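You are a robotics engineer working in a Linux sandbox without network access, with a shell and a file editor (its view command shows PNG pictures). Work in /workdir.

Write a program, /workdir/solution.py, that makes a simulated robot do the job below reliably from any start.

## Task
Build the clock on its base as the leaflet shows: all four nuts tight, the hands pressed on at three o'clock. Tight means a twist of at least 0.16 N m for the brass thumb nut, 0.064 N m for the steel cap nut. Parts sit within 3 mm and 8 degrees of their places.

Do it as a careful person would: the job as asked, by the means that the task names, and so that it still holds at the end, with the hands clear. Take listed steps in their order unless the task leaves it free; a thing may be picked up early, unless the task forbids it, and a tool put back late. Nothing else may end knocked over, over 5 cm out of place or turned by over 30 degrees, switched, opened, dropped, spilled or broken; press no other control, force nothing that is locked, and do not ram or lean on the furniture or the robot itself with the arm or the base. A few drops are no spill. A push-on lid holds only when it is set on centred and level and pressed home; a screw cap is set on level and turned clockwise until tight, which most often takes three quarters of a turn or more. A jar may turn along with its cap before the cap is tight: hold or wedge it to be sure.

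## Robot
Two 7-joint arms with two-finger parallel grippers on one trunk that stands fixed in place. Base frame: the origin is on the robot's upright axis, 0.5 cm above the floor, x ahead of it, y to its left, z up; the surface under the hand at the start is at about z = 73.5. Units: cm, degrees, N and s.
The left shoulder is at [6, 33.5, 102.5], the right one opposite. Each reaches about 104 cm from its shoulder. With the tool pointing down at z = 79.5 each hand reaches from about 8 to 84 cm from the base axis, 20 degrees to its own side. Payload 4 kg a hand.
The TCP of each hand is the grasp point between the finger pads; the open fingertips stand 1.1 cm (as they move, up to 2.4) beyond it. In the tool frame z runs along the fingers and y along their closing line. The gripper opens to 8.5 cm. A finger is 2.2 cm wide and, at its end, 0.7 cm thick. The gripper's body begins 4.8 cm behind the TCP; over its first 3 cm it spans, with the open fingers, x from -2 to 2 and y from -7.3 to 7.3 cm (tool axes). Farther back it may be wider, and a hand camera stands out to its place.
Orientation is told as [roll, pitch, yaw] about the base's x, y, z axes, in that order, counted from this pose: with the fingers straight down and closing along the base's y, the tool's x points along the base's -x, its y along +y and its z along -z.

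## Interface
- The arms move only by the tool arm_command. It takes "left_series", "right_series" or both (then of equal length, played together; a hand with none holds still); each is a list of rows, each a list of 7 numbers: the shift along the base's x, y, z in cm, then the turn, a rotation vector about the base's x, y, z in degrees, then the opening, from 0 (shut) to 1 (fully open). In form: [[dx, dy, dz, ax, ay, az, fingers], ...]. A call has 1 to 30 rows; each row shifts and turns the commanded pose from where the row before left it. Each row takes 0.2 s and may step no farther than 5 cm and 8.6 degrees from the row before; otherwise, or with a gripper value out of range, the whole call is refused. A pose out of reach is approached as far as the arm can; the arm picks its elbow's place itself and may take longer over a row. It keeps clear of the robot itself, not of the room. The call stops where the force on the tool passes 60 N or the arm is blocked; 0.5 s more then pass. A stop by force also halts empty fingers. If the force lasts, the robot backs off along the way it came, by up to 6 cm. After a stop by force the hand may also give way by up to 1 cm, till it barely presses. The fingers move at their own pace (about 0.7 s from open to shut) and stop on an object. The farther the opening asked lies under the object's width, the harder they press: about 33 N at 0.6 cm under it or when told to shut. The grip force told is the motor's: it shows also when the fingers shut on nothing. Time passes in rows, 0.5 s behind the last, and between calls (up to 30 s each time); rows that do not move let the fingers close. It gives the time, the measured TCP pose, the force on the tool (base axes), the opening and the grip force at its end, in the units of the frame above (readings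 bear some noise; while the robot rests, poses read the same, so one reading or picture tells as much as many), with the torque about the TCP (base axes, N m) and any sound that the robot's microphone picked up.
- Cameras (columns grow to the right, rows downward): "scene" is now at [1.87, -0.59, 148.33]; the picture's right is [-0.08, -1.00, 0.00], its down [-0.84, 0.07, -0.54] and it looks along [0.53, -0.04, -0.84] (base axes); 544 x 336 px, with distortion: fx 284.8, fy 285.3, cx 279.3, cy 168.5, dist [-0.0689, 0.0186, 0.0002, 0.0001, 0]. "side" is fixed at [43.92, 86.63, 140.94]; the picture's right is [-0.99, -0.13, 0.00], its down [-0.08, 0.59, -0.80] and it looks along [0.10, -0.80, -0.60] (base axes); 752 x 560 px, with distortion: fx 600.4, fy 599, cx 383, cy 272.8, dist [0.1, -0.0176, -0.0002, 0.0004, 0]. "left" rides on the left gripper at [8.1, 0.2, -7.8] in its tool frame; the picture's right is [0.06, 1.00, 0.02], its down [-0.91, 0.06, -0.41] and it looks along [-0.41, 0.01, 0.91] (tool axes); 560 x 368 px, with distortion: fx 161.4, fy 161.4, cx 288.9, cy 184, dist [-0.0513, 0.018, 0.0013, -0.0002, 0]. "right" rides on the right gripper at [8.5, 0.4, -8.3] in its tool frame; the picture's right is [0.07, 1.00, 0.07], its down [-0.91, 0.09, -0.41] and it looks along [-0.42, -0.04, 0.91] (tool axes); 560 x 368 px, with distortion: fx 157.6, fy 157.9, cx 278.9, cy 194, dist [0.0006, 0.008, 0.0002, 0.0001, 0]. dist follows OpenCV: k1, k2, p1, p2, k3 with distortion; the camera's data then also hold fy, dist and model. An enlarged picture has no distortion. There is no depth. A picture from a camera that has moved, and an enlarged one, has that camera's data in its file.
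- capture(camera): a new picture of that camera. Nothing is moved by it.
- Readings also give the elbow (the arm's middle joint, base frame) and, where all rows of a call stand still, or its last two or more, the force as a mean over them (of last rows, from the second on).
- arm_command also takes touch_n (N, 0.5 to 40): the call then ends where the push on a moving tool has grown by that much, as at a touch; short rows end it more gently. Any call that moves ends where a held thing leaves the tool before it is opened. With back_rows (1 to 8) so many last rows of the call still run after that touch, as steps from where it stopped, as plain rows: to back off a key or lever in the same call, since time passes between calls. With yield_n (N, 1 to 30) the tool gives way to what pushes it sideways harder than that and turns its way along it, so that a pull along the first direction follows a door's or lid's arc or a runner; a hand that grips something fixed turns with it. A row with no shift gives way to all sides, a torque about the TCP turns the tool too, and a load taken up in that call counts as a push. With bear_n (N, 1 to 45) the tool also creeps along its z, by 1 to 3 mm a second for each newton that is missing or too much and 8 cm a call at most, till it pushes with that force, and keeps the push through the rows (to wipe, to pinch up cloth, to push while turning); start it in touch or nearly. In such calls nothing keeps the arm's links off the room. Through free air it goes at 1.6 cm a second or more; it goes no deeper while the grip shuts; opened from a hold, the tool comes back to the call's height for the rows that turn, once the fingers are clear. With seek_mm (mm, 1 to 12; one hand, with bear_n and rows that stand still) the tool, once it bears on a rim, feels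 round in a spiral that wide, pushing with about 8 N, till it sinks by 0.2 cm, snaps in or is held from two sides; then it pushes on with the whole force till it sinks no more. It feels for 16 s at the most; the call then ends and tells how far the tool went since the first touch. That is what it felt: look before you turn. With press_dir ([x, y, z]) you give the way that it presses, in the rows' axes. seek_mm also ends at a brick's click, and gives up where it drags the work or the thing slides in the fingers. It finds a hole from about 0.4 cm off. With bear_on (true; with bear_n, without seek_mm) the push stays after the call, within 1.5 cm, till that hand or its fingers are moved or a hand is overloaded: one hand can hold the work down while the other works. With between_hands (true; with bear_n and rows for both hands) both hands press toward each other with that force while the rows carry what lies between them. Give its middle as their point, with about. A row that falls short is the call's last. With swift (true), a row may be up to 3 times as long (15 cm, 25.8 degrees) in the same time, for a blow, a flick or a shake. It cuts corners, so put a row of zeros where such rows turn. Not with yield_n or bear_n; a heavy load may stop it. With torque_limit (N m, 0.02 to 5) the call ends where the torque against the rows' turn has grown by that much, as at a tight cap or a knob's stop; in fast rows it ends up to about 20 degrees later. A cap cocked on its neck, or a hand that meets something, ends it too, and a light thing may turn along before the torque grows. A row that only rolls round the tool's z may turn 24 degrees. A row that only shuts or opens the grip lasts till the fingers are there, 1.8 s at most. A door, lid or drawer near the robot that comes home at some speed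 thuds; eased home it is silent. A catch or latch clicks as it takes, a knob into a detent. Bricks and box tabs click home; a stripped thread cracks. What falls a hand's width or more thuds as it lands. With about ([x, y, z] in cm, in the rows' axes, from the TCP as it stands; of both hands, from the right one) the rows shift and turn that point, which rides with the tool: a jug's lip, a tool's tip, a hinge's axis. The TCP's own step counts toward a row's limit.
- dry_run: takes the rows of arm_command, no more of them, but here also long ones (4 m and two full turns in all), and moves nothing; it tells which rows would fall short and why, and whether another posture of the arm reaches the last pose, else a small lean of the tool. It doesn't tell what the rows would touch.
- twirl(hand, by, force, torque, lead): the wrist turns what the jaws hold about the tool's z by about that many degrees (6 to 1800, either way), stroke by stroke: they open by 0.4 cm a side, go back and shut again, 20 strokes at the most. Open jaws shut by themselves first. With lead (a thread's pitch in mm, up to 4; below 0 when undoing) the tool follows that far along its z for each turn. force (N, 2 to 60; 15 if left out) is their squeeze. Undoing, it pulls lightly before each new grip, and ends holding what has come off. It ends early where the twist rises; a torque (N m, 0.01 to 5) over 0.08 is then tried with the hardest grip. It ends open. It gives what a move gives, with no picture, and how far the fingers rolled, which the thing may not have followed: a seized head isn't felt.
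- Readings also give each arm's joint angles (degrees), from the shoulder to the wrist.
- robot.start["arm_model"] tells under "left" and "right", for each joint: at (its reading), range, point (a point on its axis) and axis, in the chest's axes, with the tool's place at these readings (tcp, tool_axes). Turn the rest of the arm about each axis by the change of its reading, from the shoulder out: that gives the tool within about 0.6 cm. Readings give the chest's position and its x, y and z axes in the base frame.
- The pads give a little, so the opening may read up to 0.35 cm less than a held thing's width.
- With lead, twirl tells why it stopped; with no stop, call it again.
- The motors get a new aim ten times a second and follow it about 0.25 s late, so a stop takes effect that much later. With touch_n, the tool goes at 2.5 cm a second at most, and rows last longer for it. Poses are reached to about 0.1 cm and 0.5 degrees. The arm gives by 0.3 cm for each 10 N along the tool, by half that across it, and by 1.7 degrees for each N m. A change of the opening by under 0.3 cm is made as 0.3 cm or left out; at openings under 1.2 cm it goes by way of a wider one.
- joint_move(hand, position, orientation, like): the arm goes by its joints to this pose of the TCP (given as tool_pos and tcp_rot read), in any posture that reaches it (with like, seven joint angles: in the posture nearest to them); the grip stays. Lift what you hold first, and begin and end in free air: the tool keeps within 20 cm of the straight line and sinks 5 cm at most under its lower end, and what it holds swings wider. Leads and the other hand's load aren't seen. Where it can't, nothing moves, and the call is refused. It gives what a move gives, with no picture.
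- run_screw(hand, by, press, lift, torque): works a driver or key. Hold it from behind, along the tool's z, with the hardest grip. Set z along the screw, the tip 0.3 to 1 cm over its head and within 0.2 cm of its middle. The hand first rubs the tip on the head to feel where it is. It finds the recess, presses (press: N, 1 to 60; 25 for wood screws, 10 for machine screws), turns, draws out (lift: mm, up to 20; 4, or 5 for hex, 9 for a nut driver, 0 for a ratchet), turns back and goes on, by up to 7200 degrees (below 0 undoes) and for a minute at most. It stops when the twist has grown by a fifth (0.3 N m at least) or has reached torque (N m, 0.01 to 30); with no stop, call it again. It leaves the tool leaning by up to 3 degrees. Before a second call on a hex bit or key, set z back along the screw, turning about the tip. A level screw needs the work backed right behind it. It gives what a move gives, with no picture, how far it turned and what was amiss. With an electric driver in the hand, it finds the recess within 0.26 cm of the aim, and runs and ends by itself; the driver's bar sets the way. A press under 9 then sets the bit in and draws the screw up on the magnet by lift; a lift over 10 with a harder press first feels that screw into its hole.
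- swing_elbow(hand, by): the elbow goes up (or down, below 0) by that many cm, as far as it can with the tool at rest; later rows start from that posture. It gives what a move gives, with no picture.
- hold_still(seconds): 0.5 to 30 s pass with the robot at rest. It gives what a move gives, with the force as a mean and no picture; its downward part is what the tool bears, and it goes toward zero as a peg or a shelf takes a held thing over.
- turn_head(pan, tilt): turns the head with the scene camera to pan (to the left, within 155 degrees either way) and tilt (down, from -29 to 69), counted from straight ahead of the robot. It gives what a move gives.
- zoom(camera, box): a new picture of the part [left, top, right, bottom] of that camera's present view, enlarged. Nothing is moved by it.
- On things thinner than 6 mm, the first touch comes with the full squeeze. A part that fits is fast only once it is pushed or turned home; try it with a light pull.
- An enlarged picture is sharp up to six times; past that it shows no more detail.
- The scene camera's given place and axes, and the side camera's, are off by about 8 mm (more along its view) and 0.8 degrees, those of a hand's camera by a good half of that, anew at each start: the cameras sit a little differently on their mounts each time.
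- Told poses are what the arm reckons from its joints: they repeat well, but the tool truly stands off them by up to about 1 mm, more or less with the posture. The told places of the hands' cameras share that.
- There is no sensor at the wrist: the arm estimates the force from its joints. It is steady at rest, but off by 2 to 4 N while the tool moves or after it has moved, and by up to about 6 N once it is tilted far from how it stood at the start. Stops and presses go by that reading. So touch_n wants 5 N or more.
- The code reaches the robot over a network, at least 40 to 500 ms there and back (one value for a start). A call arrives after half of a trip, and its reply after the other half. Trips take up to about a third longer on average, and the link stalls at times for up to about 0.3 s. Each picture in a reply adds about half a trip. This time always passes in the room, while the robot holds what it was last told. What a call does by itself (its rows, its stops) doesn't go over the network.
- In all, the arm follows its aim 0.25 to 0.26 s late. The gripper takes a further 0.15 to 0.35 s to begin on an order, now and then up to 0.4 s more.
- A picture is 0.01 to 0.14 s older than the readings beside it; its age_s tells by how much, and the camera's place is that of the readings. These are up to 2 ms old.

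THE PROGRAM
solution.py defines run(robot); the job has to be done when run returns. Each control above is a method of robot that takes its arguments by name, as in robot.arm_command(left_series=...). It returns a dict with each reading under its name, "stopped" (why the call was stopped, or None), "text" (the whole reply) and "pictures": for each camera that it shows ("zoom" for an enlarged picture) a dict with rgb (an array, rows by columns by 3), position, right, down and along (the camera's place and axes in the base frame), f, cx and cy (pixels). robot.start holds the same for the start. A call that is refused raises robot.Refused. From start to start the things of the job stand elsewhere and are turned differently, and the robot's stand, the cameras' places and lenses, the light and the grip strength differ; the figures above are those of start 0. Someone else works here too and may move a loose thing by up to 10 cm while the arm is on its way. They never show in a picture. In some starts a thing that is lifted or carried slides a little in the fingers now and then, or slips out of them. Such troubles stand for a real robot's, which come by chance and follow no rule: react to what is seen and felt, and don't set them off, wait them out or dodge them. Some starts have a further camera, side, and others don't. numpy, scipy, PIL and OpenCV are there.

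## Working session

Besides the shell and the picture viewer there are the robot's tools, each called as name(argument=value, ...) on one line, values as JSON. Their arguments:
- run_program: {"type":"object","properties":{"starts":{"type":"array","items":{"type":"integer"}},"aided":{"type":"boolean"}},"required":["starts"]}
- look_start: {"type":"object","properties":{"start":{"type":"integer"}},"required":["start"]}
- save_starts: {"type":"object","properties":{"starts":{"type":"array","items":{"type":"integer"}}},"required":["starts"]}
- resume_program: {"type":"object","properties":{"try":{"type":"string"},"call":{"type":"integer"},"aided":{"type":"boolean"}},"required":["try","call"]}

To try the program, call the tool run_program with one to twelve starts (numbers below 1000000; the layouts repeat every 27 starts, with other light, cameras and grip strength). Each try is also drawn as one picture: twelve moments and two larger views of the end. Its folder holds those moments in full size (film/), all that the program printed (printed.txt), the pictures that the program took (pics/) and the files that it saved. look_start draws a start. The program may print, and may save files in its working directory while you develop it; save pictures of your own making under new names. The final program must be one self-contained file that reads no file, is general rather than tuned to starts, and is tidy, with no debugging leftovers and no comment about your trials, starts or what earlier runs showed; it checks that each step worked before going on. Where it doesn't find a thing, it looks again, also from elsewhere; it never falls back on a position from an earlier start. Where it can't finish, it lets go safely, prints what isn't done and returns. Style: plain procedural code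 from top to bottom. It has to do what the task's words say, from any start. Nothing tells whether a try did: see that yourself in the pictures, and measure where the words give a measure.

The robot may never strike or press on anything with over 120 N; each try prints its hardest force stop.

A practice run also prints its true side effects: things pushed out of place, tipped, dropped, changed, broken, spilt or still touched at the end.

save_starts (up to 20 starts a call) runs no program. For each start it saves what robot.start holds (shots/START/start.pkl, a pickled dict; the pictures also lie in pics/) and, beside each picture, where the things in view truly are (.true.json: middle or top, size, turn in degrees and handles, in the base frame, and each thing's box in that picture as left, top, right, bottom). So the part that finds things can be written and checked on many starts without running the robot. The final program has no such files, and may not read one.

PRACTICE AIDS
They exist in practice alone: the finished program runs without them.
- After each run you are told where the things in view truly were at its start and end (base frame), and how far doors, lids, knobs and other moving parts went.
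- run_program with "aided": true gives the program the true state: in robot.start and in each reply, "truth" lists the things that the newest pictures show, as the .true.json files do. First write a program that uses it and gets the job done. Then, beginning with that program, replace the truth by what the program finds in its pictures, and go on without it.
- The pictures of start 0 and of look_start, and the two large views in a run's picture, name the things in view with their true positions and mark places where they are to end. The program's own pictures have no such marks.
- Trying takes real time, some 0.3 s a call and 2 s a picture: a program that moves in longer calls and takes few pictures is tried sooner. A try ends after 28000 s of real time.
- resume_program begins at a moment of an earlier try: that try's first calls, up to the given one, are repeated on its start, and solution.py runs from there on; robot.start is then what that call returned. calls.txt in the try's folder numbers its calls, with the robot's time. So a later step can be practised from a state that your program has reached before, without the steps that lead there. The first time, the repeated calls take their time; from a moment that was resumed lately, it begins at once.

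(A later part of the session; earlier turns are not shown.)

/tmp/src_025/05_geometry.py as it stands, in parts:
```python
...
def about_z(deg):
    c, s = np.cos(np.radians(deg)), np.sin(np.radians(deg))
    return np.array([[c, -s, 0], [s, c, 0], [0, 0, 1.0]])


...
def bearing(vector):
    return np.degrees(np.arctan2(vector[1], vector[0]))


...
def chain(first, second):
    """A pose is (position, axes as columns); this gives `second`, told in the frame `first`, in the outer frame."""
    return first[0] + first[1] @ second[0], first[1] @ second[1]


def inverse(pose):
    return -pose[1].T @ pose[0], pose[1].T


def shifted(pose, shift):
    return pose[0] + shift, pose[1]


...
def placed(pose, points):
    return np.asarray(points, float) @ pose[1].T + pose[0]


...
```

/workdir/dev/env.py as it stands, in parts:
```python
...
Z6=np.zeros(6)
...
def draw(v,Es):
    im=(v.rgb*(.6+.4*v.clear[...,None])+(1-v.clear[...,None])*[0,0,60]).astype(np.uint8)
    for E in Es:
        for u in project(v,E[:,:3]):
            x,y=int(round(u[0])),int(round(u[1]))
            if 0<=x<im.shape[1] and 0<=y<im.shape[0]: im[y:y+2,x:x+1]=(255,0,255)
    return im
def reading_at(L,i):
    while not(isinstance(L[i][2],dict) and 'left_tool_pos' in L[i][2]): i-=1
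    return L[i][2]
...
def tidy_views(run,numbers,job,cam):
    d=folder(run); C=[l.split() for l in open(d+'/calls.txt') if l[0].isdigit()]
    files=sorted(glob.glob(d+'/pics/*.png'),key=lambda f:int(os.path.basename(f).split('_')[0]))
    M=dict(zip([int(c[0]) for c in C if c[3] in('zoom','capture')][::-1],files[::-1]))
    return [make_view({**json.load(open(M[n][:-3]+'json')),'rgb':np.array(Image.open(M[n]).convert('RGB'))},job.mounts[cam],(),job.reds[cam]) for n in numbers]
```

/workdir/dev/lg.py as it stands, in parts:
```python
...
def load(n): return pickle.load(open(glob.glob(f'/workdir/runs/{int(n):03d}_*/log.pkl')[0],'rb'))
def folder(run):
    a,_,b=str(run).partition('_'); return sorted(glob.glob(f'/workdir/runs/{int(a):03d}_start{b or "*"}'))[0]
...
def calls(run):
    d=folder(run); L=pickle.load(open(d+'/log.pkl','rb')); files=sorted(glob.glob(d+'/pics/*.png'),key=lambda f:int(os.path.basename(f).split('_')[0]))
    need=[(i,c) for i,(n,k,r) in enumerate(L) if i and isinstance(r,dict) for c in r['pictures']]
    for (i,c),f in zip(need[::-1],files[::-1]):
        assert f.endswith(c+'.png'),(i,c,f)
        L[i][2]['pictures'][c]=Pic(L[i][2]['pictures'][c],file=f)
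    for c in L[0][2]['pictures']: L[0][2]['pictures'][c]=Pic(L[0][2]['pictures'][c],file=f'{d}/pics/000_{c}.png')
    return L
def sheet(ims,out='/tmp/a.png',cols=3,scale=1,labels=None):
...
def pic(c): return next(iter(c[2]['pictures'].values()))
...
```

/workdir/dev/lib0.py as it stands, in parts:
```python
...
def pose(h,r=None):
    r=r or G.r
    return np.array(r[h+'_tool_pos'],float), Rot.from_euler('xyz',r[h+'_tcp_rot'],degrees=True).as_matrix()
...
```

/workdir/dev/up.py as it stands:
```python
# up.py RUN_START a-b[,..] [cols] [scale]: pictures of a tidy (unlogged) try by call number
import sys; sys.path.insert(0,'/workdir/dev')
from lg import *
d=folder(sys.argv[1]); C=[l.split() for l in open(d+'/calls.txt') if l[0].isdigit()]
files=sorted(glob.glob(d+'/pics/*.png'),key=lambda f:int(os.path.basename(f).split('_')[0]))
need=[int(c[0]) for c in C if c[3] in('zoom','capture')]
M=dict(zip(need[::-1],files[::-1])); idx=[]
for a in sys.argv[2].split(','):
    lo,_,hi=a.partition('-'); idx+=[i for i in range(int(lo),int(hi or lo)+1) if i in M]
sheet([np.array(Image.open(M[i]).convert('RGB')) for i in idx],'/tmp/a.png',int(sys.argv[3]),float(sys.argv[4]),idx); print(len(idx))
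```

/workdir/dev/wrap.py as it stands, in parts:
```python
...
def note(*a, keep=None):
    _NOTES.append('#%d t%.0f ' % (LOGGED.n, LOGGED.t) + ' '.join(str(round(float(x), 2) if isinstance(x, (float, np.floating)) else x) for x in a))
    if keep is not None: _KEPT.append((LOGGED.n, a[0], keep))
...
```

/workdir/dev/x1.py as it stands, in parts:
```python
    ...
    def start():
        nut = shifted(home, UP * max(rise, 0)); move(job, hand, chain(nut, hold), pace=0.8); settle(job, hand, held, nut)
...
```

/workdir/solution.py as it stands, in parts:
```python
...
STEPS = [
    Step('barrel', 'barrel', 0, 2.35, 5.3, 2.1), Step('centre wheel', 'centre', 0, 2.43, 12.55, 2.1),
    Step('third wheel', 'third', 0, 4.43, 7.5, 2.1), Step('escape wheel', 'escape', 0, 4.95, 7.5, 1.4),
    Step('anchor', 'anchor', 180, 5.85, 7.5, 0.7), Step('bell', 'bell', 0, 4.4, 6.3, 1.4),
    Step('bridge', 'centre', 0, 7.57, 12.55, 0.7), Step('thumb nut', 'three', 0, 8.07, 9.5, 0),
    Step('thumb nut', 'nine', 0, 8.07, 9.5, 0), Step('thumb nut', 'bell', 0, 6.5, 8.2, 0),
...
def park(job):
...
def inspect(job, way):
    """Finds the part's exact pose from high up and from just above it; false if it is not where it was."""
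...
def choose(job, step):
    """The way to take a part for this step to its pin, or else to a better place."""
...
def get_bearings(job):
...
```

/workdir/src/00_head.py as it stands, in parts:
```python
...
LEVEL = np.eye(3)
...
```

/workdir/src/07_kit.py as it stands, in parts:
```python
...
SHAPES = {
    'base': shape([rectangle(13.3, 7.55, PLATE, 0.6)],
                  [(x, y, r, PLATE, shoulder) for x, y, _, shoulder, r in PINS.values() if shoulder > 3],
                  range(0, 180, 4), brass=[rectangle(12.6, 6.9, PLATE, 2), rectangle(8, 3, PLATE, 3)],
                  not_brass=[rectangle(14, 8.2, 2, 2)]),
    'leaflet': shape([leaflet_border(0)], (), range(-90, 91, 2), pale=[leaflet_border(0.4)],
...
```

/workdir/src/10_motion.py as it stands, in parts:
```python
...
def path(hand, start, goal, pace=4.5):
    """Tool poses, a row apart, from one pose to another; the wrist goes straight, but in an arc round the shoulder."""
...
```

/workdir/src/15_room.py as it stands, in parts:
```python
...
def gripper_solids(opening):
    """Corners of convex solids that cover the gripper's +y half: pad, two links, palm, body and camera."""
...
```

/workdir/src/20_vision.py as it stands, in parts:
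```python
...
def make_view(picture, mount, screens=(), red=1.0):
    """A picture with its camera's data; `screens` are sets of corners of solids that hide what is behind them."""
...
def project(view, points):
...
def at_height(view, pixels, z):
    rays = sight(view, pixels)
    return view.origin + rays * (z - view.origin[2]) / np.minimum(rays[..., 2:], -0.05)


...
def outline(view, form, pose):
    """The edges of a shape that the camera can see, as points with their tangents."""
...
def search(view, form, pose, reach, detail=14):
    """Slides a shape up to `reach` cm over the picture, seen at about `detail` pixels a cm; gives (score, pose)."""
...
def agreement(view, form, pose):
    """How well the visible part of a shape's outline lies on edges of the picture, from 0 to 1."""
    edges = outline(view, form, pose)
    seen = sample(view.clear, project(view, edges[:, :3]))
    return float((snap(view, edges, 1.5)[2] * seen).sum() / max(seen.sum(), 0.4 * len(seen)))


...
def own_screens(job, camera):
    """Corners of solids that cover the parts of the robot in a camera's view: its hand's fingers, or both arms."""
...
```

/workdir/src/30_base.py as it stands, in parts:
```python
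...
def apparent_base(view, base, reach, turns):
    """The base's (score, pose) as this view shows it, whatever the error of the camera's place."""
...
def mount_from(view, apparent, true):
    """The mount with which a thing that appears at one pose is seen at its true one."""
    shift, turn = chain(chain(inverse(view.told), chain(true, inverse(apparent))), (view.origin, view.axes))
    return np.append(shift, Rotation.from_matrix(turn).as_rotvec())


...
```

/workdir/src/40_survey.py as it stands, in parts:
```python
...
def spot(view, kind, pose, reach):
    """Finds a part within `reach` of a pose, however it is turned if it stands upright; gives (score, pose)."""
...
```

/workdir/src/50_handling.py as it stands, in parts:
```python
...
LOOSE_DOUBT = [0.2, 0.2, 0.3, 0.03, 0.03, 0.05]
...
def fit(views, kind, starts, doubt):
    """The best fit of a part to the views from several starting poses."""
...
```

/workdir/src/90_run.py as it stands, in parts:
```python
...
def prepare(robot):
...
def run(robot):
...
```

```bash
cd /workdir; cat src/45_planning.py; grep -n "def gripper_solids" -A22 src/15_room.py
```

```text
# ---------------------------------------------------------------- choosing a hand and a hold

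def holds(kind):
    """Ways to hold a part from above, as (cost, tool pose in the part's frame)."""
    height, width, depth = GRIPS[kind]
    places = [(0.0, (0, 0, 0), 0)]
    if kind == 'bridge':
        places = [(0.5 * abs(x) + 12 * z, (x, 0, z), heading)
                  for z in (0, 0.38) for x in (0, -2.5, 2.5, -4, 4) for heading in (0, 180)]
    elif kind == 'dial':
        places = [(0.0, 6.58 * about_z(a)[:, 0], a + b) for a in range(0, 360, 10) for b in (-90, 90)]
    elif kind in POINTERS:
        places = [(0.0, (0, 0, 0), flat) for flat in np.arange(22.5, 360, 45)]
    slants = [(0, 0, 0), (0, 0.45, 0.6), (12, 0.3, 0.8), (22, 0.55, 1.3), (32, 0.7, 2), (37, 0.7, 2.6), (42, 0.7, 3.2),
              (48, 0.7, 4.5)] + [(12, -0.15, 0.8), (22, 0.1, 1.3), (32, 0.25, 2)] * (kind == 'anchor')
    for tilt, aside, cost in slants:
        for extra, place, heading in places:
            axes = tool_axes(heading, tilt)
            touch = place + UP * (height - depth + (1.1 - aside) * np.sin(np.radians(tilt)))
            yield cost + extra, (touch - axes @ [-aside, 0, fingertip(width)], axes)


def side_holds(kind):
    """Ways to hold a fallen part, across its axis or along it, as (cost, tool pose in the part's frame, width)."""
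    point, width = SIDE_GRIPS[kind]
    height = GRIPS[kind][0]
    headings = range(0, 360, 90 if kind in HANDS else 180 if kind in POINTERS else 360)
    frames = [(point, about_z(heading), width) for heading in headings]
    if kind in (*HANDS, *TWIST):
        frames += [(UP * height / 2, rodrigues([side * np.pi / 2, 0, 0]), height) for side in (1, -1)]
    for (point, frame, width), tilt in product(frames, range(-170, 181, 10)):
        axes = frame @ tool_axes(0, tilt)
        for aside, bite, cost in ((0, 1.1, 0), (0.3, 0.6, 0.3), (0.8, 0.5, 1), (0.8, 0.33, 2)):
            for side in (1, -1) if aside else (1,):
                hold = point - axes @ [side * aside, 0, fingertip(width) - bite], axes
                if room(bulk(kind, (np.zeros(3), LEVEL)), hold, width + 0.9) > 0.08:
                    yield 1 + cost, hold, width


def like_poses(kind, pose):
    """The poses in which a part looks the same as in this one."""
    step = 180 if kind == 'bridge' else 360 if kind == 'dial' or kind in POINTERS else 10
    return [(pose[0], pose[1] @ about_z(turn)) for turn in range(0, 360, step)]


def nearest_like(kind, pose, axes):
    """The pose, turned as near to these axes as the part's symmetry allows."""
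    likes = like_poses(kind, pose)
    if len(likes) > 2:
        return pose[0], pose[1] @ about_z(bearing(axes[:, 0] @ pose[1]))
    return max(likes, key=lambda like: like[1][:, 0] @ axes[:, 0])


def load_of(kind, hold):
    return np.vstack([bulk(kind, inverse(hold))[::3], inverse(hold)[0]])


def reach_cost(job, hand, pose, load):
    return (strain(hand, *pose) + strain(hand, *aloft(job, pose, load))) / 2 + 0.001 * abs(posture(hand, *pose)[0][6])


def cramp(job, around, pose, opening):
    """The cost of having the gripper at this pose, for its nearness to the table and the things on it."""
    cost = crowding(headroom(pose, opening, job.base[0][2]) + 0.02)
    if cost == np.inf:
        return cost
    return max(cost / 2, crowding(room(around, pose, opening))) + min(2.0, crowding(room(job.clutter, pose, opening)))


def ways_to_take(job, hand, kind, pose, hold, width, around):
    """Gives (cost, tool pose, opening) for each way to take the part from this pose."""
    load = load_of(kind, hold)
    for at in (chain(like, hold) for like in like_poses(kind, pose)):
        cost = reach_cost(job, hand, at, load) + 3 * abs(at[1][2, 1]) if at[1][2, 2] < -0.4 else np.inf
        for extra, play in ((0, 1.4), (0.5, 0.6)) if cost < np.inf else ():
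            opening = min(width + play, WIDEST)
            yield cost + extra + cramp(job, around, at, opening), at, opening


def leaning(pose, hold, deg):
    """The part's pose leant toward one of the fingers that hold it."""
    return pose[0], pose[1] @ rodrigues(np.radians(deg) * np.cross(UP, hold[1][:, 1]))


def ways_to_put(job, hand, kind, pose, hold, around, fall):
    """Gives (cost, tool pose, (drop, lean)) for each way to put the part there, letting go up to `fall` cm early."""
    load = load_of(kind, hold)
    for like, lean in product(like_poses(kind, pose), LEANS.get(kind, [0])):
        at = chain(leaning(like, hold, lean), hold)
        cost = reach_cost(job, hand, at, load) + 0.6 * abs(lean)
        for drop in (0, 0.7, 1.4, 2.1) if cost < np.inf else ():
            if abs(lean) / 20 <= drop <= fall:
                gap = room(around, shifted(at, UP * drop), GRIPS[kind][1] + 0.5)
                yield cost + drop + crowding(gap), at, (drop, lean)


def cheapest(ways):
    return min(ways, key=lambda way: way[0], default=(np.inf, None, None))


def plan(job, part, source, step):
    """The best way for one hand to bring a part from a pose to its pin."""
    kind, width = part.kind, GRIPS[part.kind][1]
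    around, target = obstacles(job, part), chain(job.base, seat_of(step))
    best = SimpleNamespace(cost=np.inf, part=part)
    for cost, hold in holds(kind) if lean_of(source[1]) < 70 else ():
        for hand in job.hands if cost < best.cost else ():
            put_cost, put, manner = cheapest(ways_to_put(job, hand, kind, target, hold, around, step.fall))
            if cost + put_cost < best.cost:
                take_cost, take, opening = cheapest(ways_to_take(job, hand, kind, source, hold, width, around))
                if cost + put_cost + take_cost < best.cost:
                    best = SimpleNamespace(cost=cost + put_cost + take_cost, part=part, hand=hand, hold=hold,
                                           width=width, take=take, opening=opening, put=put, rest=None)
                    best.drop, best.lean = manner
    return best


def rests(kind, hold, width):
    """Gives (cost, tilt, height) for each tool pose at which the held part meets the table; upright is cheapest."""
    points = bulk(kind, inverse(hold))
    for tilt in range(-44, 65, 2):
        axes = tool_axes(0, tilt)
        heights = points @ axes[2]
        cost = (lean_of(axes @ hold[1].T) / 25) ** 2 + 2 * (heights.mean() - heights.min())
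        yield cost + crowding(headroom((-UP * heights.min(), axes), width, 0) + 0.02) / 2, tilt, -heights.min()


def ways_to_set_down(job, part, hand, hold, width):
    """Tool poses that leave the part on bare ground and as upright as can be, the best first."""
    around, load = obstacles(job, part), load_of(part.kind, hold)
    extent = cdist(load, inverse(hold)[0][None]).max()
    space = cdist(job.bare[:, :2], np.vstack([around[::3], job.clutter[::3]])[:, :2]).min(1) - extent
    awkward = (0.1 * abs(norm((job.bare - SHOULDER[hand])[:, :2], axis=1) - 48) + 0.04 * abs(job.bare[:, 1])
               - 0.4 * np.minimum(space, 6) + 50 * np.maximum(1.5 - space, 0))
    ways = []
    for (cost, tilt, height), k in product(sorted(rests(part.kind, hold, width))[:7:3], np.argsort(awkward)[:40:4]):
        for heading in range(-150, 151, 30) if cost < np.inf else ():
            axes = tool_axes(azimuth(hand, job.bare[k]) + heading, tilt)
            at = job.bare[k] + UP * height - axes @ inverse(hold)[0] * [1, 1, 0], axes
            effort = cost + awkward[k] + reach_cost(job, hand, at, load)
            if effort < np.inf:
                ways.append((effort + cramp(job, around, at, min(width + 1, WIDEST)), at))
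    return sorted((way for way in ways if way[0] < np.inf), key=lambda way: way[0])


def relay(job, part, step, limit):
    """A way to move the part to bare ground so that it is more upright, or can be fitted at a cost under the limit."""
    kind, around, takes = part.kind, obstacles(job, part), []
    options = [(*option, GRIPS[kind][1]) for option in holds(kind)]
    options += list(side_holds(kind)) if lean_of(part.pose[1]) > 25 and kind in SIDE_GRIPS else []
    for (cost, hold, width), hand in product(options, job.hands):
        take_cost, take, opening = cheapest(ways_to_take(job, hand, kind, part.pose, hold, width, around))
        if take_cost < np.inf:
            takes.append(SimpleNamespace(cost=cost + take_cost + min(rests(kind, hold, width))[0], part=part,
                                         hand=hand, hold=hold, width=width, take=take, opening=opening, put=None))
    for way in sorted(takes, key=lambda way: way.cost)[:12]:
        for _, way.rest in ways_to_set_down(job, part, way.hand, way.hold, way.width)[:60:3]:
            after = chain(way.rest, inverse(way.hold))
            if lean_of(part.pose[1]) > 15 or plan(job, part, upright(after), step).cost < limit:
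                return way
    return None


9:def gripper_solids(opening):
10-    """Corners of convex solids that cover the gripper's +y half: pad, two links, palm, body and camera."""
11-    gap, tip = opening / 2 - 0.05, fingertip(opening) + 0.05
12-    sections = [
13-        (-1.15, 1.15, [(gap, tip), (gap + 0.8, tip), (gap + 1.45, tip - 0.6), (gap + 1.45, tip - 4), (gap, tip - 4)]),
14-        (-1.8, 1.8, [(gap, tip - 3.6), (gap + 3.1, tip - 4.4), (6.5 + gap / 3.5, -6.5 - gap / 2), (gap, tip - 5.2)]),
15-        (-2, 2, [(gap, tip - 4.3), (gap + 1.4, tip - 4.3), (2, -7.5), (0.6, -7.5)]),
16-        (-2, 2, [(-1, -4.8), (2.2, -4.8), (4.2, -8), (-1, -8)]),
17-        (-5.5, 4, [(-4, -8), (4.2, -8), (4.2, -WRIST), (-4, -WRIST)]),
18-        (4, 10.5, [(-4, -7.5), (4.5, -7.5), (4.5, -14), (-4, -14)])]
19-    return [np.array([(x, y, z) for y, z in corners for x in ends]) for *ends, corners in sections]
20-
21-
22-CAUTION = (1, 2, 2, 2, 4, 4)
23-
24-
25-@lru_cache
26-def gripper_faces(opening):
27-    """The planes of these solids, scaled so that those farther from the fingertips ask for more room."""
28-    return [np.unique(ConvexHull(corners).equations.round(4), axis=0) / scale
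29-            for corners, scale in zip(gripper_solids(opening), CAUTION)]
30-
31-
```

```bash
cd /workdir; cat >> dev/env.py <<'P'

def masked_view(run,n,hand,opening,red=1.0):
    """tidy run's picture with the fingers masked (needs shots/START)"""
    st=pickle.load(open(f"/workdir/shots/{run.split('_')[1]}/start.pkl",'rb'))
    job=prepare(SimpleNamespace(start=st))
    v=tidy_views(run,[n],job,hand)[0]
    t=chain(v.told,inverse(job.brackets[hand]))
    d=folder(run); C=[l.split() for l in open(d+'/calls.txt') if l[0].isdigit()]
    files=sorted(glob.glob(d+'/pics/*.png'),key=lambda f:int(os.path.basename(f).split('_')[0]))
    M=dict(zip([int(c[0]) for c in C if c[3] in('zoom','capture')][::-1],files[::-1]))
    return make_view({**json.load(open(M[n][:-3]+'json')),'rgb':np.array(Image.open(M[n]).convert('RGB'))},Z6,[placed(t,c*[1,sd,1]) for c in gripper_solids(opening)[:4] for sd in (-1,1)],red)
P
cat > /tmp/t.py <<'P'
import sys; sys.path.insert(0,'/workdir/dev')
from env import *
ims=[]
for hand in ('left','right'):
  for red in (1,0.9):
    a,b,c=[masked_view('46_404',n,hand,o,red) for n,o in((839,8.5),(840,8.5),(843,3.9))]
    for z in (73.9,74.1,74.3,74.6):
        planned=(np.array([85.2,2.57,z]),about_z(45.9))
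        s,p=spot(a,'dial',planned,2.5); print(hand,red,z,'spot',round(s,2),p[0],round(bearing(p[1][:,0]),1),end=' | ')
        top=placed(p,SHAPES['dial'].edges[:,:3].mean(0))
        starts=[shifted(p,at_height(b,project(b,top),top[2]+r)-top) for r in np.arange(-.2,1.7,.2)]
        s,p=fit([b,c],'dial',starts,LOOSE_DOUBT); print(round(s,2),p[0],round(bearing(p[1][:,0]),1),agreement(c,SHAPES['dial'],p))
  ims+=[draw(v,[outline(v,SHAPES['dial'],p)]) for v in (a,b,c)]
sheet(ims,'/tmp/a.png',3,.75,list(range(6)))
P
python3 /tmp/t.py
```

```text
left 1 73.9 spot 0.67 [84.956  2.546 73.9  ] 46.8 | 0.83 [84.888  2.477 74.243] 46.2 0.7898626588966533
left 1 74.1 spot 0.87 [84.945  2.484 74.1  ] 46.2 | 0.83 [84.888  2.477 74.243] 46.2 0.7909500496390804
left 1 74.3 spot 0.88 [84.886  2.48  74.3  ] 46.2 | 0.83 [84.888  2.478 74.244] 46.2 0.7912790256651667
left 1 74.6 spot 0.7 [84.863  2.516 74.6  ] 46.1 | 0.83 [84.888  2.476 74.243] 46.2 0.790927813776097
left 0.9 73.9 spot 0.67 [84.956  2.545 73.9  ] 46.9 | 0.83 [84.886  2.477 74.243] 46.2 0.7929500434051328
left 0.9 74.1 spot 0.86 [84.945  2.483 74.1  ] 46.2 | 0.83 [84.888  2.477 74.244] 46.2 0.7909022629421658
left 0.9 74.3 spot 0.88 [84.886  2.48  74.3  ] 46.2 | 0.83 [84.888  2.478 74.244] 46.2 0.7915214462381445
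left 0.9 74.6 spot 0.7 [84.863  2.516 74.6  ] 46.1 | 0.83 [84.888  2.476 74.243] 46.2 0.788416176110311
right 1 73.9 spot 0.67 [84.956  2.546 73.9  ] 46.8 | 0.8 [84.89   2.477 74.241] 46.2 0.7141250504793905
right 1 74.1 spot 0.87 [84.945  2.484 74.1  ] 46.2 | 0.79 [84.892  2.477 74.24 ] 46.2 0.7137152884091542
right 1 74.3 spot 0.88 [84.886  2.48  74.3  ] 46.2 | 0.79 [84.891  2.477 74.24 ] 46.2 0.7169540229605947
right 1 74.6 spot 0.7 [84.863  2.516 74.6  ] 46.1 | 0.79 [84.892  2.477 74.241] 46.2 0.7158575957188273
right 0.9 73.9 spot 0.67 [84.956  2.545 73.9  ] 46.9 | 0.79 [84.89   2.478 74.241] 46.2 0.7131218540603438
right 0.9 74.1 spot 0.86 [84.945  2.483 74.1  ] 46.2 | 0.79 [84.892  2.477 74.24 ] 46.2 0.7140888460614907
right 0.9 74.3 spot 0.88 [84.886  2.48  74.3  ] 46.2 | 0.79 [84.892  2.477 74.24 ] 46.2 0.7147982664158709
right 0.9 74.6 spot 0.7 [84.863  2.516 74.6  ] 46.1 | 0.79 [84.892  2.477 74.24 ] 46.2 0.7141319306203353
```

View /tmp/a.png

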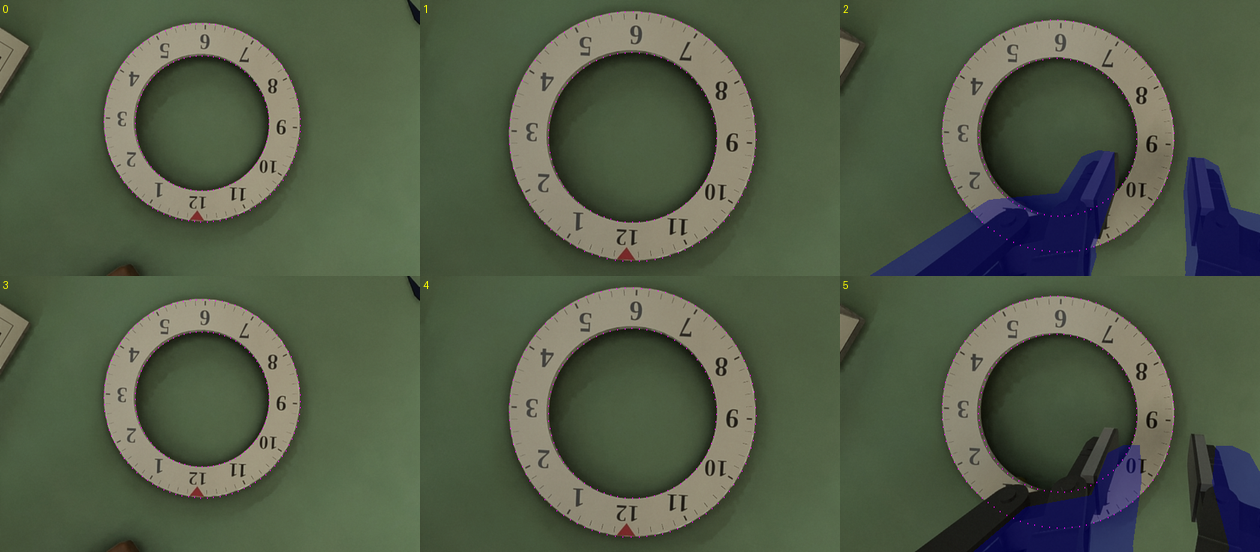

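```bash
cd /workdir; sed -n '94,140p' runs/046_start404/calls.txt | tr '\n' ';'; python3 dev/up.py 46_404 96-135 6 0.4
```

```text
94 88.8 s zoom;95 90.1 s turn_head;96 90.2 s capture;97 92.3 s zoom;98 97.1 s zoom;99 97.4 s zoom;100 102.6 s zoom;101 102.9 s zoom;102 106.9 s zoom;103 107.9 s zoom;104 112.3 s zoom;105 116.2 s zoom;106 119.0 s zoom;107 120.4 s zoom;108 120.8 s zoom;109 123.7 s zoom;110 130.6 s zoom;111 133.3 s zoom;112 135.3 s zoom;113 138.9 s zoom;114 139.9 s zoom;115 140.8 s zoom;116 145.6 s arm_command;117 145.7 s zoom;118 145.8 s zoom;119 147.7 s arm_command;120 152.6 s arm_command;121 152.7 s zoom;122 154.0 s arm_command;123 156.0 s arm_command;124 157.8 s arm_command;125 159.6 s arm_command;126 159.7 s zoom;127 163.9 s arm_command;128 164.0 s zoom;129 164.1 s zoom;130 164.3 s zoom;131 164.5 s zoom;132 164.7 s zoom;133 167.1 s arm_command;134 167.1 s zoom;135 167.3 s zoom;136 167.4 s zoom;137 167.7 s zoom;138 169.1 s arm_command;139 173.5 s arm_command;140 173.5 s zoom;31
```

View /tmp/a.png

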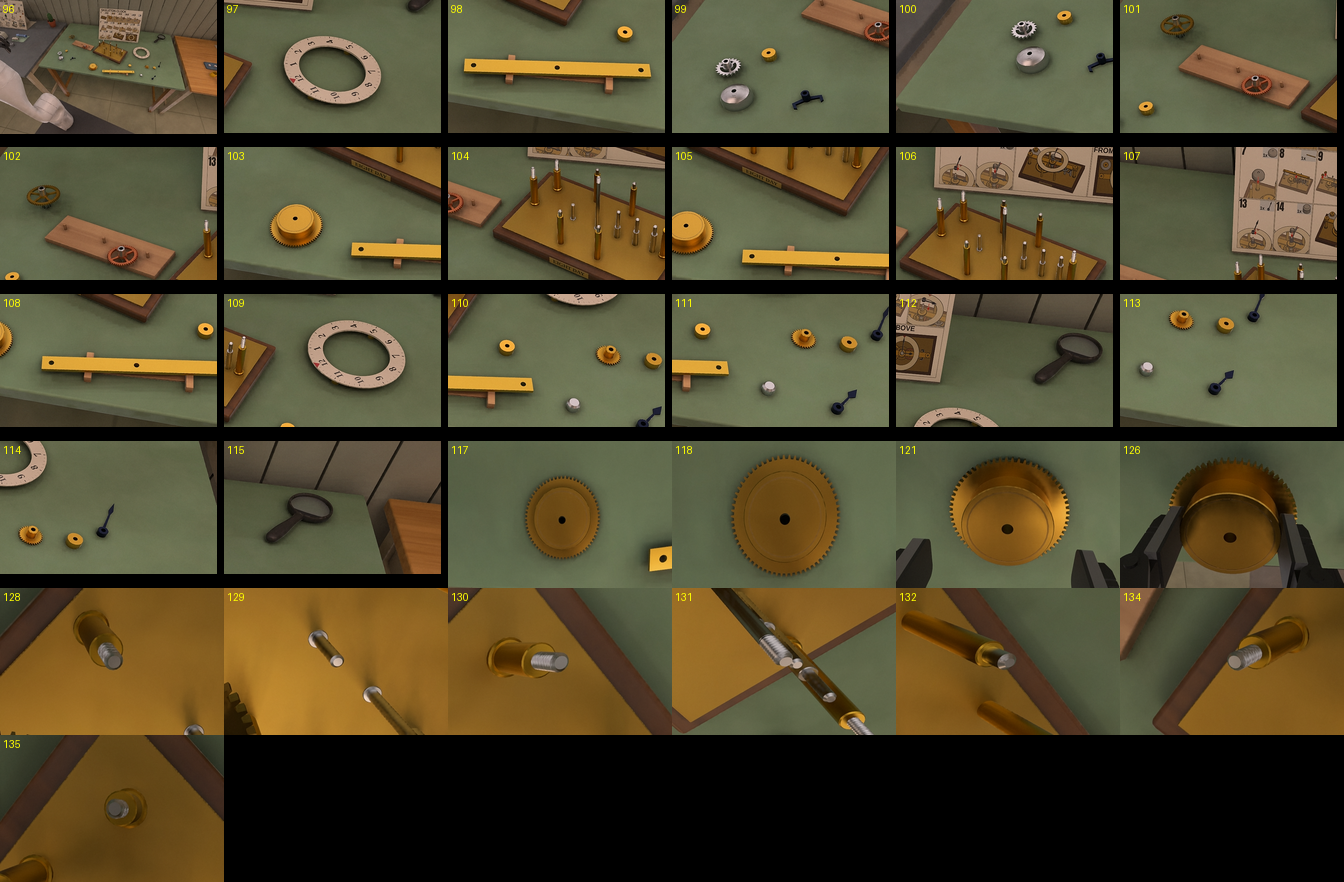

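```bash
cd /workdir; cat > /tmp/t.py <<'P'
import sys; sys.path.insert(0,'/workdir/dev')
from env import *
for red in (0.8,0.9,1,1.1,1.25):
    job=SimpleNamespace(mounts={'c':Z6},reds={'c':red})
    for n in (97,839):
        v=tidy_views('46_404',[n],job,'c')[0]
        out=[]
        for z in (np.arange(72.5,76.6,.5) if n==97 else np.arange(73.6,75,.15)):
            s,p=spot(v,'dial',(at_height(v,project(v,np.array([85.1,2.55,74.3])),z),LEVEL),1.5)
            out.append(f'{s:.2f}/{bearing(p[1][:,0]):.0f}')
        print(red,n,*out)
P
python3 /tmp/t.py; grep -o '"name": "dial ring[^}]*' shots/404/pics/000_scene.true.json | head -2; python3 - <<'P'
import json
for t in json.load(open('/workdir/shots/404/pics/000_scene.true.json')):
    if isinstance(t,dict) and t.get('name') in('dial ring','clock base'): print(t)
P
```

```text
0.8 97 0.51/47 0.60/47 0.70/45 0.80/46 0.85/46 0.84/45 0.76/45 0.67/46 0.56/-77
0.8 839 0.50/45 0.55/47 0.68/46 0.85/46 0.89/46 0.87/46 0.78/46 0.67/46 0.57/46 0.48/45
0.9 97 0.51/43 0.60/47 0.70/46 0.81/46 0.85/46 0.84/45 0.76/45 0.67/46 0.57/-77
0.9 839 0.50/45 0.55/47 0.69/47 0.85/46 0.89/46 0.88/46 0.78/46 0.67/46 0.57/46 0.49/45
1 97 0.51/43 0.60/47 0.71/46 0.81/46 0.86/46 0.85/45 0.77/45 0.68/46 0.57/-77
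1 839 0.50/45 0.56/47 0.69/47 0.85/46 0.89/46 0.88/46 0.79/46 0.67/46 0.58/46 0.49/45
1.1 97 0.47/43 0.56/47 0.65/46 0.74/46 0.78/46 0.77/45 0.70/45 0.62/46 0.53/-77
1.1 839 0.50/45 0.55/47 0.69/47 0.84/46 0.88/46 0.87/46 0.78/46 0.67/46 0.57/46 0.49/45
1.25 97 0.22/43 0.26/47 0.30/46 0.34/46 0.36/-74 0.35/-75 0.32/-75 0.29/-45 0.26/-106
1.25 839 0.29/45 0.31/45 0.37/47 0.45/46 0.48/46 0.47/46 0.42/46 0.37/46 0.32/46 0.28/45
"name": "dial ring", "centre": [84.9, 2.6, 75.6], "size": [15.6, 15.6, 1.5], "yaw": 46.0, "tilt": 0, "foot_top_z": [74.9, 76.4], "box": [316, 149, 352, 177]
```

```bash
cd /workdir; grep -l "LOST dial" runs/04[45]_*/printed.txt runs/03[56]_*/printed.txt; grep -h "survey dial" runs/04[45]_*/printed.txt | cut -c1-170 | head -30; cat dev/wrap.py; cat > /tmp/x.py <<'P'
def run(robot):
    job=prepare(robot); get_bearings(job); note('reds',job.reds, job.base)
    way=job.way=choose(job,STEPS[11]); note('planned',way.part.pose[0],bearing(way.part.pose[1][:,0]), way.hand, way.put is not None)
    note('result',inspect(job,way)); park(job)
P
cat src/*.py /tmp/x.py dev/wrap.py > solution.py
```

```text
# ======== dev wrapper
import pickle as _pk, traceback as _tb, time as _tm
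np.set_printoptions(precision=2, suppress=True, linewidth=200)
_KIND = {'spring barrel':'barrel','centre wheel':'centre wheel','copper third wheel':'third wheel','steel escape wheel':'escape wheel','black anchor':'anchor','clock bell':'bell','small hour wheel':'hour wheel','brass thumb nut':'thumb nut','short hour hand':'hour hand','long minute hand':'minute hand','steel cap nut':'cap nut','brass bridge':'bridge','dial ring':'dial','clock base':'base'}
_NOTES = []; _KEPT = []
def note(*a, keep=None):
    _NOTES.append('#%d t%.0f ' % (LOGGED.n, LOGGED.t) + ' '.join(str(round(float(x), 2) if isinstance(x, (float, np.floating)) else x) for x in a))
    if keep is not None: _KEPT.append((LOGGED.n, a[0], keep))
def _tpose(t):
    k = _KIND[t['name']]; yaw = t['yaw'] + {'anchor': 180, 'minute hand': 90}.get(k, 0); off = {'anchor': .43, 'hour hand': 2.13, 'minute hand': 3.2}.get(k, 0)
    return np.r_[t['centre'][:2], t['foot_top_z'][0]] - about_z(yaw)[:, 0] * off, yaw, t['tilt']
def off_truth(job, kind, pose):
    T = [_tpose(t) for t in LOGGED.truth if _KIND.get(t['name']) == kind]
    if not T: return '-'
    p, yaw, tilt = min(T, key=lambda t: norm(t[0] - pose[0]))
    return 'off %s %s tilt %s' % (pose[0] - p, round(wrap(bearing(pose[1][:, 0]) - yaw), 1) if len(like_poses(kind, pose)) < 3 else '', tilt)
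def snapshot(job):
    d = {k: v for k, v in vars(job).items() if k not in ('robot', 'reading', 'lenses')}
    d['reading'] = {k: v for k, v in job.reading.items() if k not in ('pictures', 'truth')}
    d['lenses'] = {c: SimpleNamespace(**{k: x for k, x in vars(v).items() if k not in ('rgb', 'clear', 'gx', 'gy', 'layers')}) for c, v in job.lenses.items()}
    return _pk.dumps(d)
class _Logged:
    def __init__(s, robot):
        s.r = robot; s.start = robot.start; s.Refused = robot.Refused; s.log = []; s.n = 0; s.t = 0; s.truth = []; s.add('start', {}, robot.start)
    def add(s, name, k, r):
        d = dict(r); d['pictures'] = {c: {a: b for a, b in p.items() if a != 'rgb'} for c, p in r.get('pictures', {}).items()}
        s.log.append((name, k, d)); s.t = r.get('time', s.t)
        if d['pictures']: s.truth = r.get('truth') or []
    def __getattr__(s, name):
        def f(**k):
            try: r = getattr(s.r, name)(**k)
            except s.Refused as e:
                note('REFUSED', name, e); raise
            s.n += 1; s.add(name, k, r)
            if name not in ('capture', 'zoom'):
                ex = [l[:100] for l in r['text'].split('\n') if not l.startswith(('left_', 'right_', 'time', 'chest', 'head')) and 'joints allow' not in l and 'as was asked' not in l and 'amount asked' not in l]
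                if ex: note('  >>', ex)
            return r
        return f
_run = run
def run(robot):
    global LOGGED
    LOGGED = w = _Logged(robot); t = _tm.time(); c = _tm.process_time()
    try: _run(w)
    except Exception: note(_tb.format_exc())
    note('calls', w.n, 'real', round(_tm.time() - t), 'cpu', round(_tm.process_time() - c))
    _pk.dump(w.log, open('log.pkl', 'wb')); _pk.dump(_KEPT, open('kept.pkl', 'wb')); open('notes.txt', 'w').write('\n'.join(_NOTES) + '\n')
```

run_program(starts=[404], aided=true)

```text
start 404: the program ran to its end; ended at 161 s after 125 calls; force stops 0; side effects: none; picture: runs/048_start404/film.png
truly, at the start (base frame, cm): clock base middle [73.7, 30.3, 81.2], turned -97.0 degrees; spring barrel middle [51.3, 37.3, 75.9], turned -20.0 degrees; centre wheel middle [78.0, 76.7, 76.9], turned 28.0 degrees; copper third wheel middle [69.7, 55.4, 77.2], turned 57.0 degrees; steel escape wheel middle [53.4, 74.0, 76.1], turned -8.0 degrees; black anchor middle [52.8, 58.8, 75.6], turned 47.0 degrees; brass bridge middle [54.6, 15.5, 76.3], turned 111.0 degrees; clock bell middle [48.7, 69.0, 75.9], turned -72.0 degrees; small hour wheel middle [70.1, -5.7, 75.7], turned -22.0 degrees; dial ring middle [84.9, 2.6, 75.6], turned 46.0 degrees; brass thumb nut middle [65.2, 8.5, 75.4], turned 104.0 degrees; brass thumb nut middle [58.7, 70.1, 75.4], turned -74.0 degrees; brass thumb nut middle [71.3, -11.9, 75.4], turned 165.0 degrees; short hour hand middle [61.4, -13.1, 75.3], turned -25.0 degrees; long minute hand middle [78.0, -16.1, 75.3], turned -99.0 degrees; steel cap nut middle [58.9, -2.8, 75.6], turned 88.0 degrees
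truly, at the end (base frame, cm): clock base middle [73.7, 30.3, 81.2], turned -97.0 degrees; spring barrel middle [51.3, 37.3, 75.9], turned -20.0 degrees; centre wheel middle [78.0, 76.7, 76.9], turned 28.0 degrees; copper third wheel middle [69.7, 55.4, 77.2], turned 57.0 degrees; steel escape wheel middle [53.4, 74.0, 76.1], turned -8.0 degrees; black anchor middle [52.8, 58.8, 75.6], turned 47.0 degrees; brass bridge middle [54.6, 15.5, 76.3], turned 111.0 degrees; clock bell middle [48.7, 69.0, 75.9], turned -72.0 degrees; small hour wheel middle [70.1, -5.7, 75.7], turned -22.0 degrees; dial ring middle [84.9, 2.6, 75.6], turned 46.0 degrees; brass thumb nut middle [65.2, 8.5, 75.4], turned 104.0 degrees; brass thumb nut middle [58.7, 70.1, 75.4], turned -74.0 degrees; brass thumb nut middle [71.3, -11.9, 75.4], turned 165.0 degrees; short hour hand middle [61.4, -13.1, 75.3], turned -25.0 degrees; long minute hand middle [78.0, -16.1, 75.3], turned -99.0 degrees; steel cap nut middle [58.9, -2.8, 75.6], turned 88.0 degrees
```

```bash
cd /workdir; cp dev/final_046.py solution.py; cut -c1-260 runs/048_start404/notes.txt; sed -n 64,146p src/30_base.py
```

```text
#9 t22 table 0.68 [95.51 30.41 75.12]
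#21 t34 calibrate right 12 [-0.01 -0.02  0.    0.46  0.33  0.02] [73.47 30.02 75.26] [0.01 0.02]
#26 t37 calibrate right 12 [-0.39 -0.08  0.38  0.52  0.34 -0.05] [73.51 30.41 74.9 ] [0.01 0.02]
#34 t41 calibrate right 10 [-0.43 -0.16  0.31  0.58  0.26  0.17] [73.64 30.44 75.02] [0.01 0.02]
#41 t45 calibrate right 12 [-0.43 -0.22  0.38  0.49  0.1   0.11] [73.63 30.51 74.98] [0.02 0.03]
#49 t48 calibrate right 12 [-0.43 -0.22  0.38  0.48  0.09  0.11] [73.64 30.51 74.98] [0.02 0.03]
#59 t65 calibrate left 11 [-0.   -0.   -0.02 -0.08 -0.1  -0.03] [73.81 30.3  74.37] [0.01 0.02]
#67 t69 calibrate left 11 [ 0.1   0.05 -0.03 -0.13 -0.15  0.12] [73.93 30.25 74.39] [0.01 0.02]
#75 t73 calibrate left 12 [-0.09  0.11 -0.53 -0.12 -0.14  0.22] [73.75 30.32 74.9 ] [0.01 0.02]
#85 t77 calibrate left 11 [-0.12  0.11 -0.62 -0.1  -0.13  0.31] [73.74 30.35 74.98] [0.01 0.02]
#93 t82 calibrate left 10 [-0.1   0.11 -0.56 -0.11 -0.14  0.29] [73.75 30.33 74.92] [0.01 0.02]
#97 t90 table 0.7 [92.94 29.85 74.92]
#116 t90 survey bridge 0.8 [54.69 15.57 76.12] off [0.09 0.07 0.02] -0.5 tilt 0
#116 t90 survey dial 0.56 [83.34  2.85 74.92] off [-1.56  0.25  0.02] -149.8 tilt 0
#116 t90 survey barrel 0.67 [51.57 37.49 74.92] off [0.27 0.19 0.02]  tilt 0
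#116 t90 survey centre wheel 0.62 [77.82 76.84 74.92] off [-0.18  0.14  0.02]  tilt 0
#116 t90 survey third wheel 0.7 [70.55 56.21 74.92] off [ 0.85  0.81 -0.98]  tilt 0
#116 t90 survey hour wheel 0.7 [69.64 -5.57 74.92] off [-0.46  0.13  0.02]  tilt 0
#116 t90 survey minute hand 0.81 [ 74.04 -15.25  74.92] off [-0.8   0.35  0.02] 1.0 tilt 0
#116 t90 survey hour hand 0.7 [ 59.32 -12.04  74.92] off [-0.15  0.16  0.02] 1.0 tilt 0
#116 t90 survey anchor 0.75 [53.38 59.69 74.92] off [0.28 0.57 0.02] 1.0 tilt 0
#116 t90 survey thumb nut 0.85 [65.05  8.58 74.92] off [-0.15  0.08  0.02]  tilt 0
#116 t90 survey thumb nut 0.8 [ 70.75 -11.62  74.92] off [-0.55  0.28  0.02]  tilt 0
#116 t90 survey thumb nut 0.7 [58.97 70.67 74.92] off [0.27 0.57 0.02]  tilt 0
#116 t90 survey escape wheel 0.73 [53.75 74.84 74.92] off [0.35 0.84 0.02]  tilt 0
#116 t90 survey bell 0.69 [49.14 69.77 74.92] off [0.44 0.77 0.02]  tilt 0
#116 t90 survey cap nut 0.75 [58.81 -2.71 74.92] off [-0.09  0.09  0.02]  tilt 0
#116 t90 reds {'left': 0.9117048832898198, 'right': 0.9789659432431878, 'scene': 0.8888727272727273} (array([73.75, 30.33, 74.92]), array([[-0.13,  0.99,  0.  ],
       [-0.99, -0.13,  0.  ],
       [ 0.  ,  0.  ,  1.  ]]))
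#116 t90 planned [83.34  2.85 74.92] -103.8 left True
#119 t143 spot dial 0.88 off [-0.01  0.1   0.02] -0.1 tilt 0
#123 t152 inspect dial 0.83 off [-0.03  0.06 -0.05] -0.2 tilt 0 lean 0.0
#123 t152 result False
#125 t161 calls 125 real 170 cpu 59
def find_base(job):
    """The base's pose by the scene camera, though maybe the wrong way round."""
    for pan in (0, 30, -30, 60, -60):
        cells = grid([60, 0, job.base[0][2]], 32, 48, 8).reshape(-1, 3) @ about_z(bearing(job.base[0]) + pan).T
        score, pose = best_of(scan(look_round(job, pan), SHAPES['base'], cells, 5))
        if pose:
            view = look_at(job, 'scene', bulk('base', pose), 6)
            score, pose = best_of(apparent_base(view, turned(pose, half), 4, (-3, 0, 3)) for half in (0, 180))
        if score > 0.5:
            balance(job, 'scene', view, pose)
            return upright(pose)
    raise GiveUp('the base is not to be seen')


def lookout(job, hand, point, turn, tilt, offset=(0, 0)):
    """(cost, tool pose) for looking down at a point of the table from about this far beyond it and to its left."""
    ahead, best = azimuth(hand, point), (np.inf, park_pose(job, hand))
    options = product(range(-36, 16, 2), range(0, 50, 5), (0, 60, -60, 120, -120))
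    for cost, out, lean, swing in sorted((0.3 * abs(out) + 0.1 * abs(tilt - lean) + abs(swing) / 15, out, lean, swing)
                                         for out, lean, swing in options):
        if cost >= best[0]:
            break
        axes = tool_axes(ahead - turn * SIDE[hand] + swing, lean)
        eye = point + about_z(ahead) @ [offset[0] + out, offset[1], 0]
        pose = np.append((eye - axes @ job.brackets[hand][0])[:2], job.base[0][2] + 21 - lean / 25), axes
        cost += strain(hand, *pose)
        if cost < best[0]:
            view = lens(job, hand, pose)
            askance = max(0.0, norm(project(view, point) - view.middle) / view.focal[0] - 0.6)
            cost += 9 * (askance + crowding(room(job.leaflet, pose, WIDEST))) + 20 * screened(job, view, point)
            best = cheapest([best, (cost, pose)])
    return best


def overview(job, hand, turn, tilt):
    """Brings the hand's camera over the base; gives the sightings of its pins once its way round is known."""
    cost, station = lookout(job, hand, job.base[0], turn, tilt)
    if cost == np.inf:
        return []
    travel(job, hand, station)
    view = look_at(job, hand, bulk('base', job.base), 5)
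    _, seen = apparent_base(view, job.base, 5, range(-5, 6))
    sightings = [sight_pins(job, hand, (seen[0], seen[1] @ about_z(half)), list(PINS), 0.3) for half in job.ways_round]
    counts = [len(found) for found in sightings]
    if max(counts) >= 5:
        balance(job, hand, view, seen)
    if max(counts) >= 9 and np.ptp(counts) >= 3:
        job.base, job.ways_round = turned(job.base, job.ways_round[np.argmax(counts)]), (0,)
    return max(sightings, key=len) if len(job.ways_round) == 1 else []


def calibrate(job, hand):
    """Finds how the hand's camera truly sits, and the base with it, from five views of the pins; false if it can't."""
    sightings = []
    for turn, tilt in 2 * ((-100, 5), (-45, 25), (0, 45), (45, 25), (100, 5)):
        found = overview(job, hand, turn, tilt)
        if len(found) >= 5:
            sightings.append(found)
            job.mounts[hand], job.base, misses = adjust(sum(sightings, []), np.zeros(6), job.base, MOUNT_DOUBT,
                                                        [3, 3, 3, 5])
            note('calibrate', hand, len(found), job.mounts[hand] * [1, 1, 1, 57, 57, 57], job.base[0], np.percentile(misses, [50, 90]))
            if len(sightings) >= 5 and np.median(misses) < 0.07:
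                return True
    return False


def follow_base(job):
    """Finds the base again by the scene camera, in case it has been moved."""
    view = look_at(job, 'scene', bulk('base', job.base), 12)
    score, pose = best_of(apparent_base(view, (place, job.base[1]), 5, range(-30, 31, 3))
                          for place in grid(job.base[0], 8, 8, 8).reshape(-1, 3))
    note('follow', score, pose[0] - job.base[0])
    if score > 0.4 and norm(bulk('base', upright(pose)) - bulk('base', job.base), axis=1).max() > 0.7:
        job.base = at_height(view, project(view, pose[0]), job.base[0][2]), upright(pose)[1]


def align_scene_camera(job):
    view = look_at(job, 'scene', bulk('base', job.base), 6)
    score, apparent = apparent_base(view, job.base, 4, (-2, 0, 2))
    if score > 0.5:
        job.mounts['scene'] = mount_from(view, apparent, job.base)
```

```bash
cd /workdir; cat > /tmp/t.py <<'P'
import sys; sys.path.insert(0,'/workdir/dev')
from env import *
L=calls('48_404')
for i in range(93,101): print(i,L[i][0],L[i][1] if L[i][0]!='arm_command' else '')
base=(np.array([73.75,30.33,74.92]),about_z(-97.3))
def V(i,m,screens=True):
    r=reading_at(L,i); job=SimpleNamespace(reading=r)
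    return make_view(pic(L[i]),m,own_screens(job,'scene') if screens else (),0.8889)
v=V(95,Z6); s,app=apparent_base(v,base,4,(-2,0,2)); m=mount_from(v,app,base); print(s,m*[1,1,1,57,57,57])
w=V(97,m); v=V(98,m)
p0=(np.array([84.9,2.6,74.92]),LEVEL)
print(search(w,SHAPES['dial'],p0,5.5)); print(search(v,SHAPES['dial'],p0,1.5)); s,p=spot(v,'dial',p0,1.5); print(s,p)
sheet([draw(x,[outline(x,SHAPES['dial'],(np.array([83.34,2.85,74.92]),LEVEL))]) for x in (w,v)],'/tmp/a.png',2,1.2,[97,98])
P
python3 /tmp/t.py
```

```text
93 zoom {'camera': 'left', 'box': [260, 109, 353, 170]}
94 arm_command 
95 zoom {'camera': 'scene', 'box': [212, 91, 341, 170]}
96 turn_head {'pan': 22.358368129805676, 'tilt': 52}
97 capture {'camera': 'scene'}
98 zoom {'camera': 'scene', 'box': [309, 103, 399, 159]}
99 zoom {'camera': 'scene', 'box': [250, 150, 342, 207]}
100 zoom {'camera': 'scene', 'box': [127, 99, 218, 155]}
0.8185132130377856 [ 1.965 -2.42  -0.099 -1.629 -1.112 -0.338]
(0.8138865232467651, (array([84.079,  3.182, 74.92 ]), array([[1., 0., 0.],
       [0., 1., 0.],
       [0., 0., 1.]])))
(0.6232795119285583, (array([83.864,  2.751, 74.92 ]), array([[1., 0., 0.],
       [0., 1., 0.],
       [0., 0., 1.]])))
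0.6232795119285583 (array([84.07 ,  2.776, 74.92 ]), array([[ 0.696, -0.718,  0.   ],
       [ 0.718,  0.696,  0.   ],
       [-0.   ,  0.   ,  1.   ]]))
```

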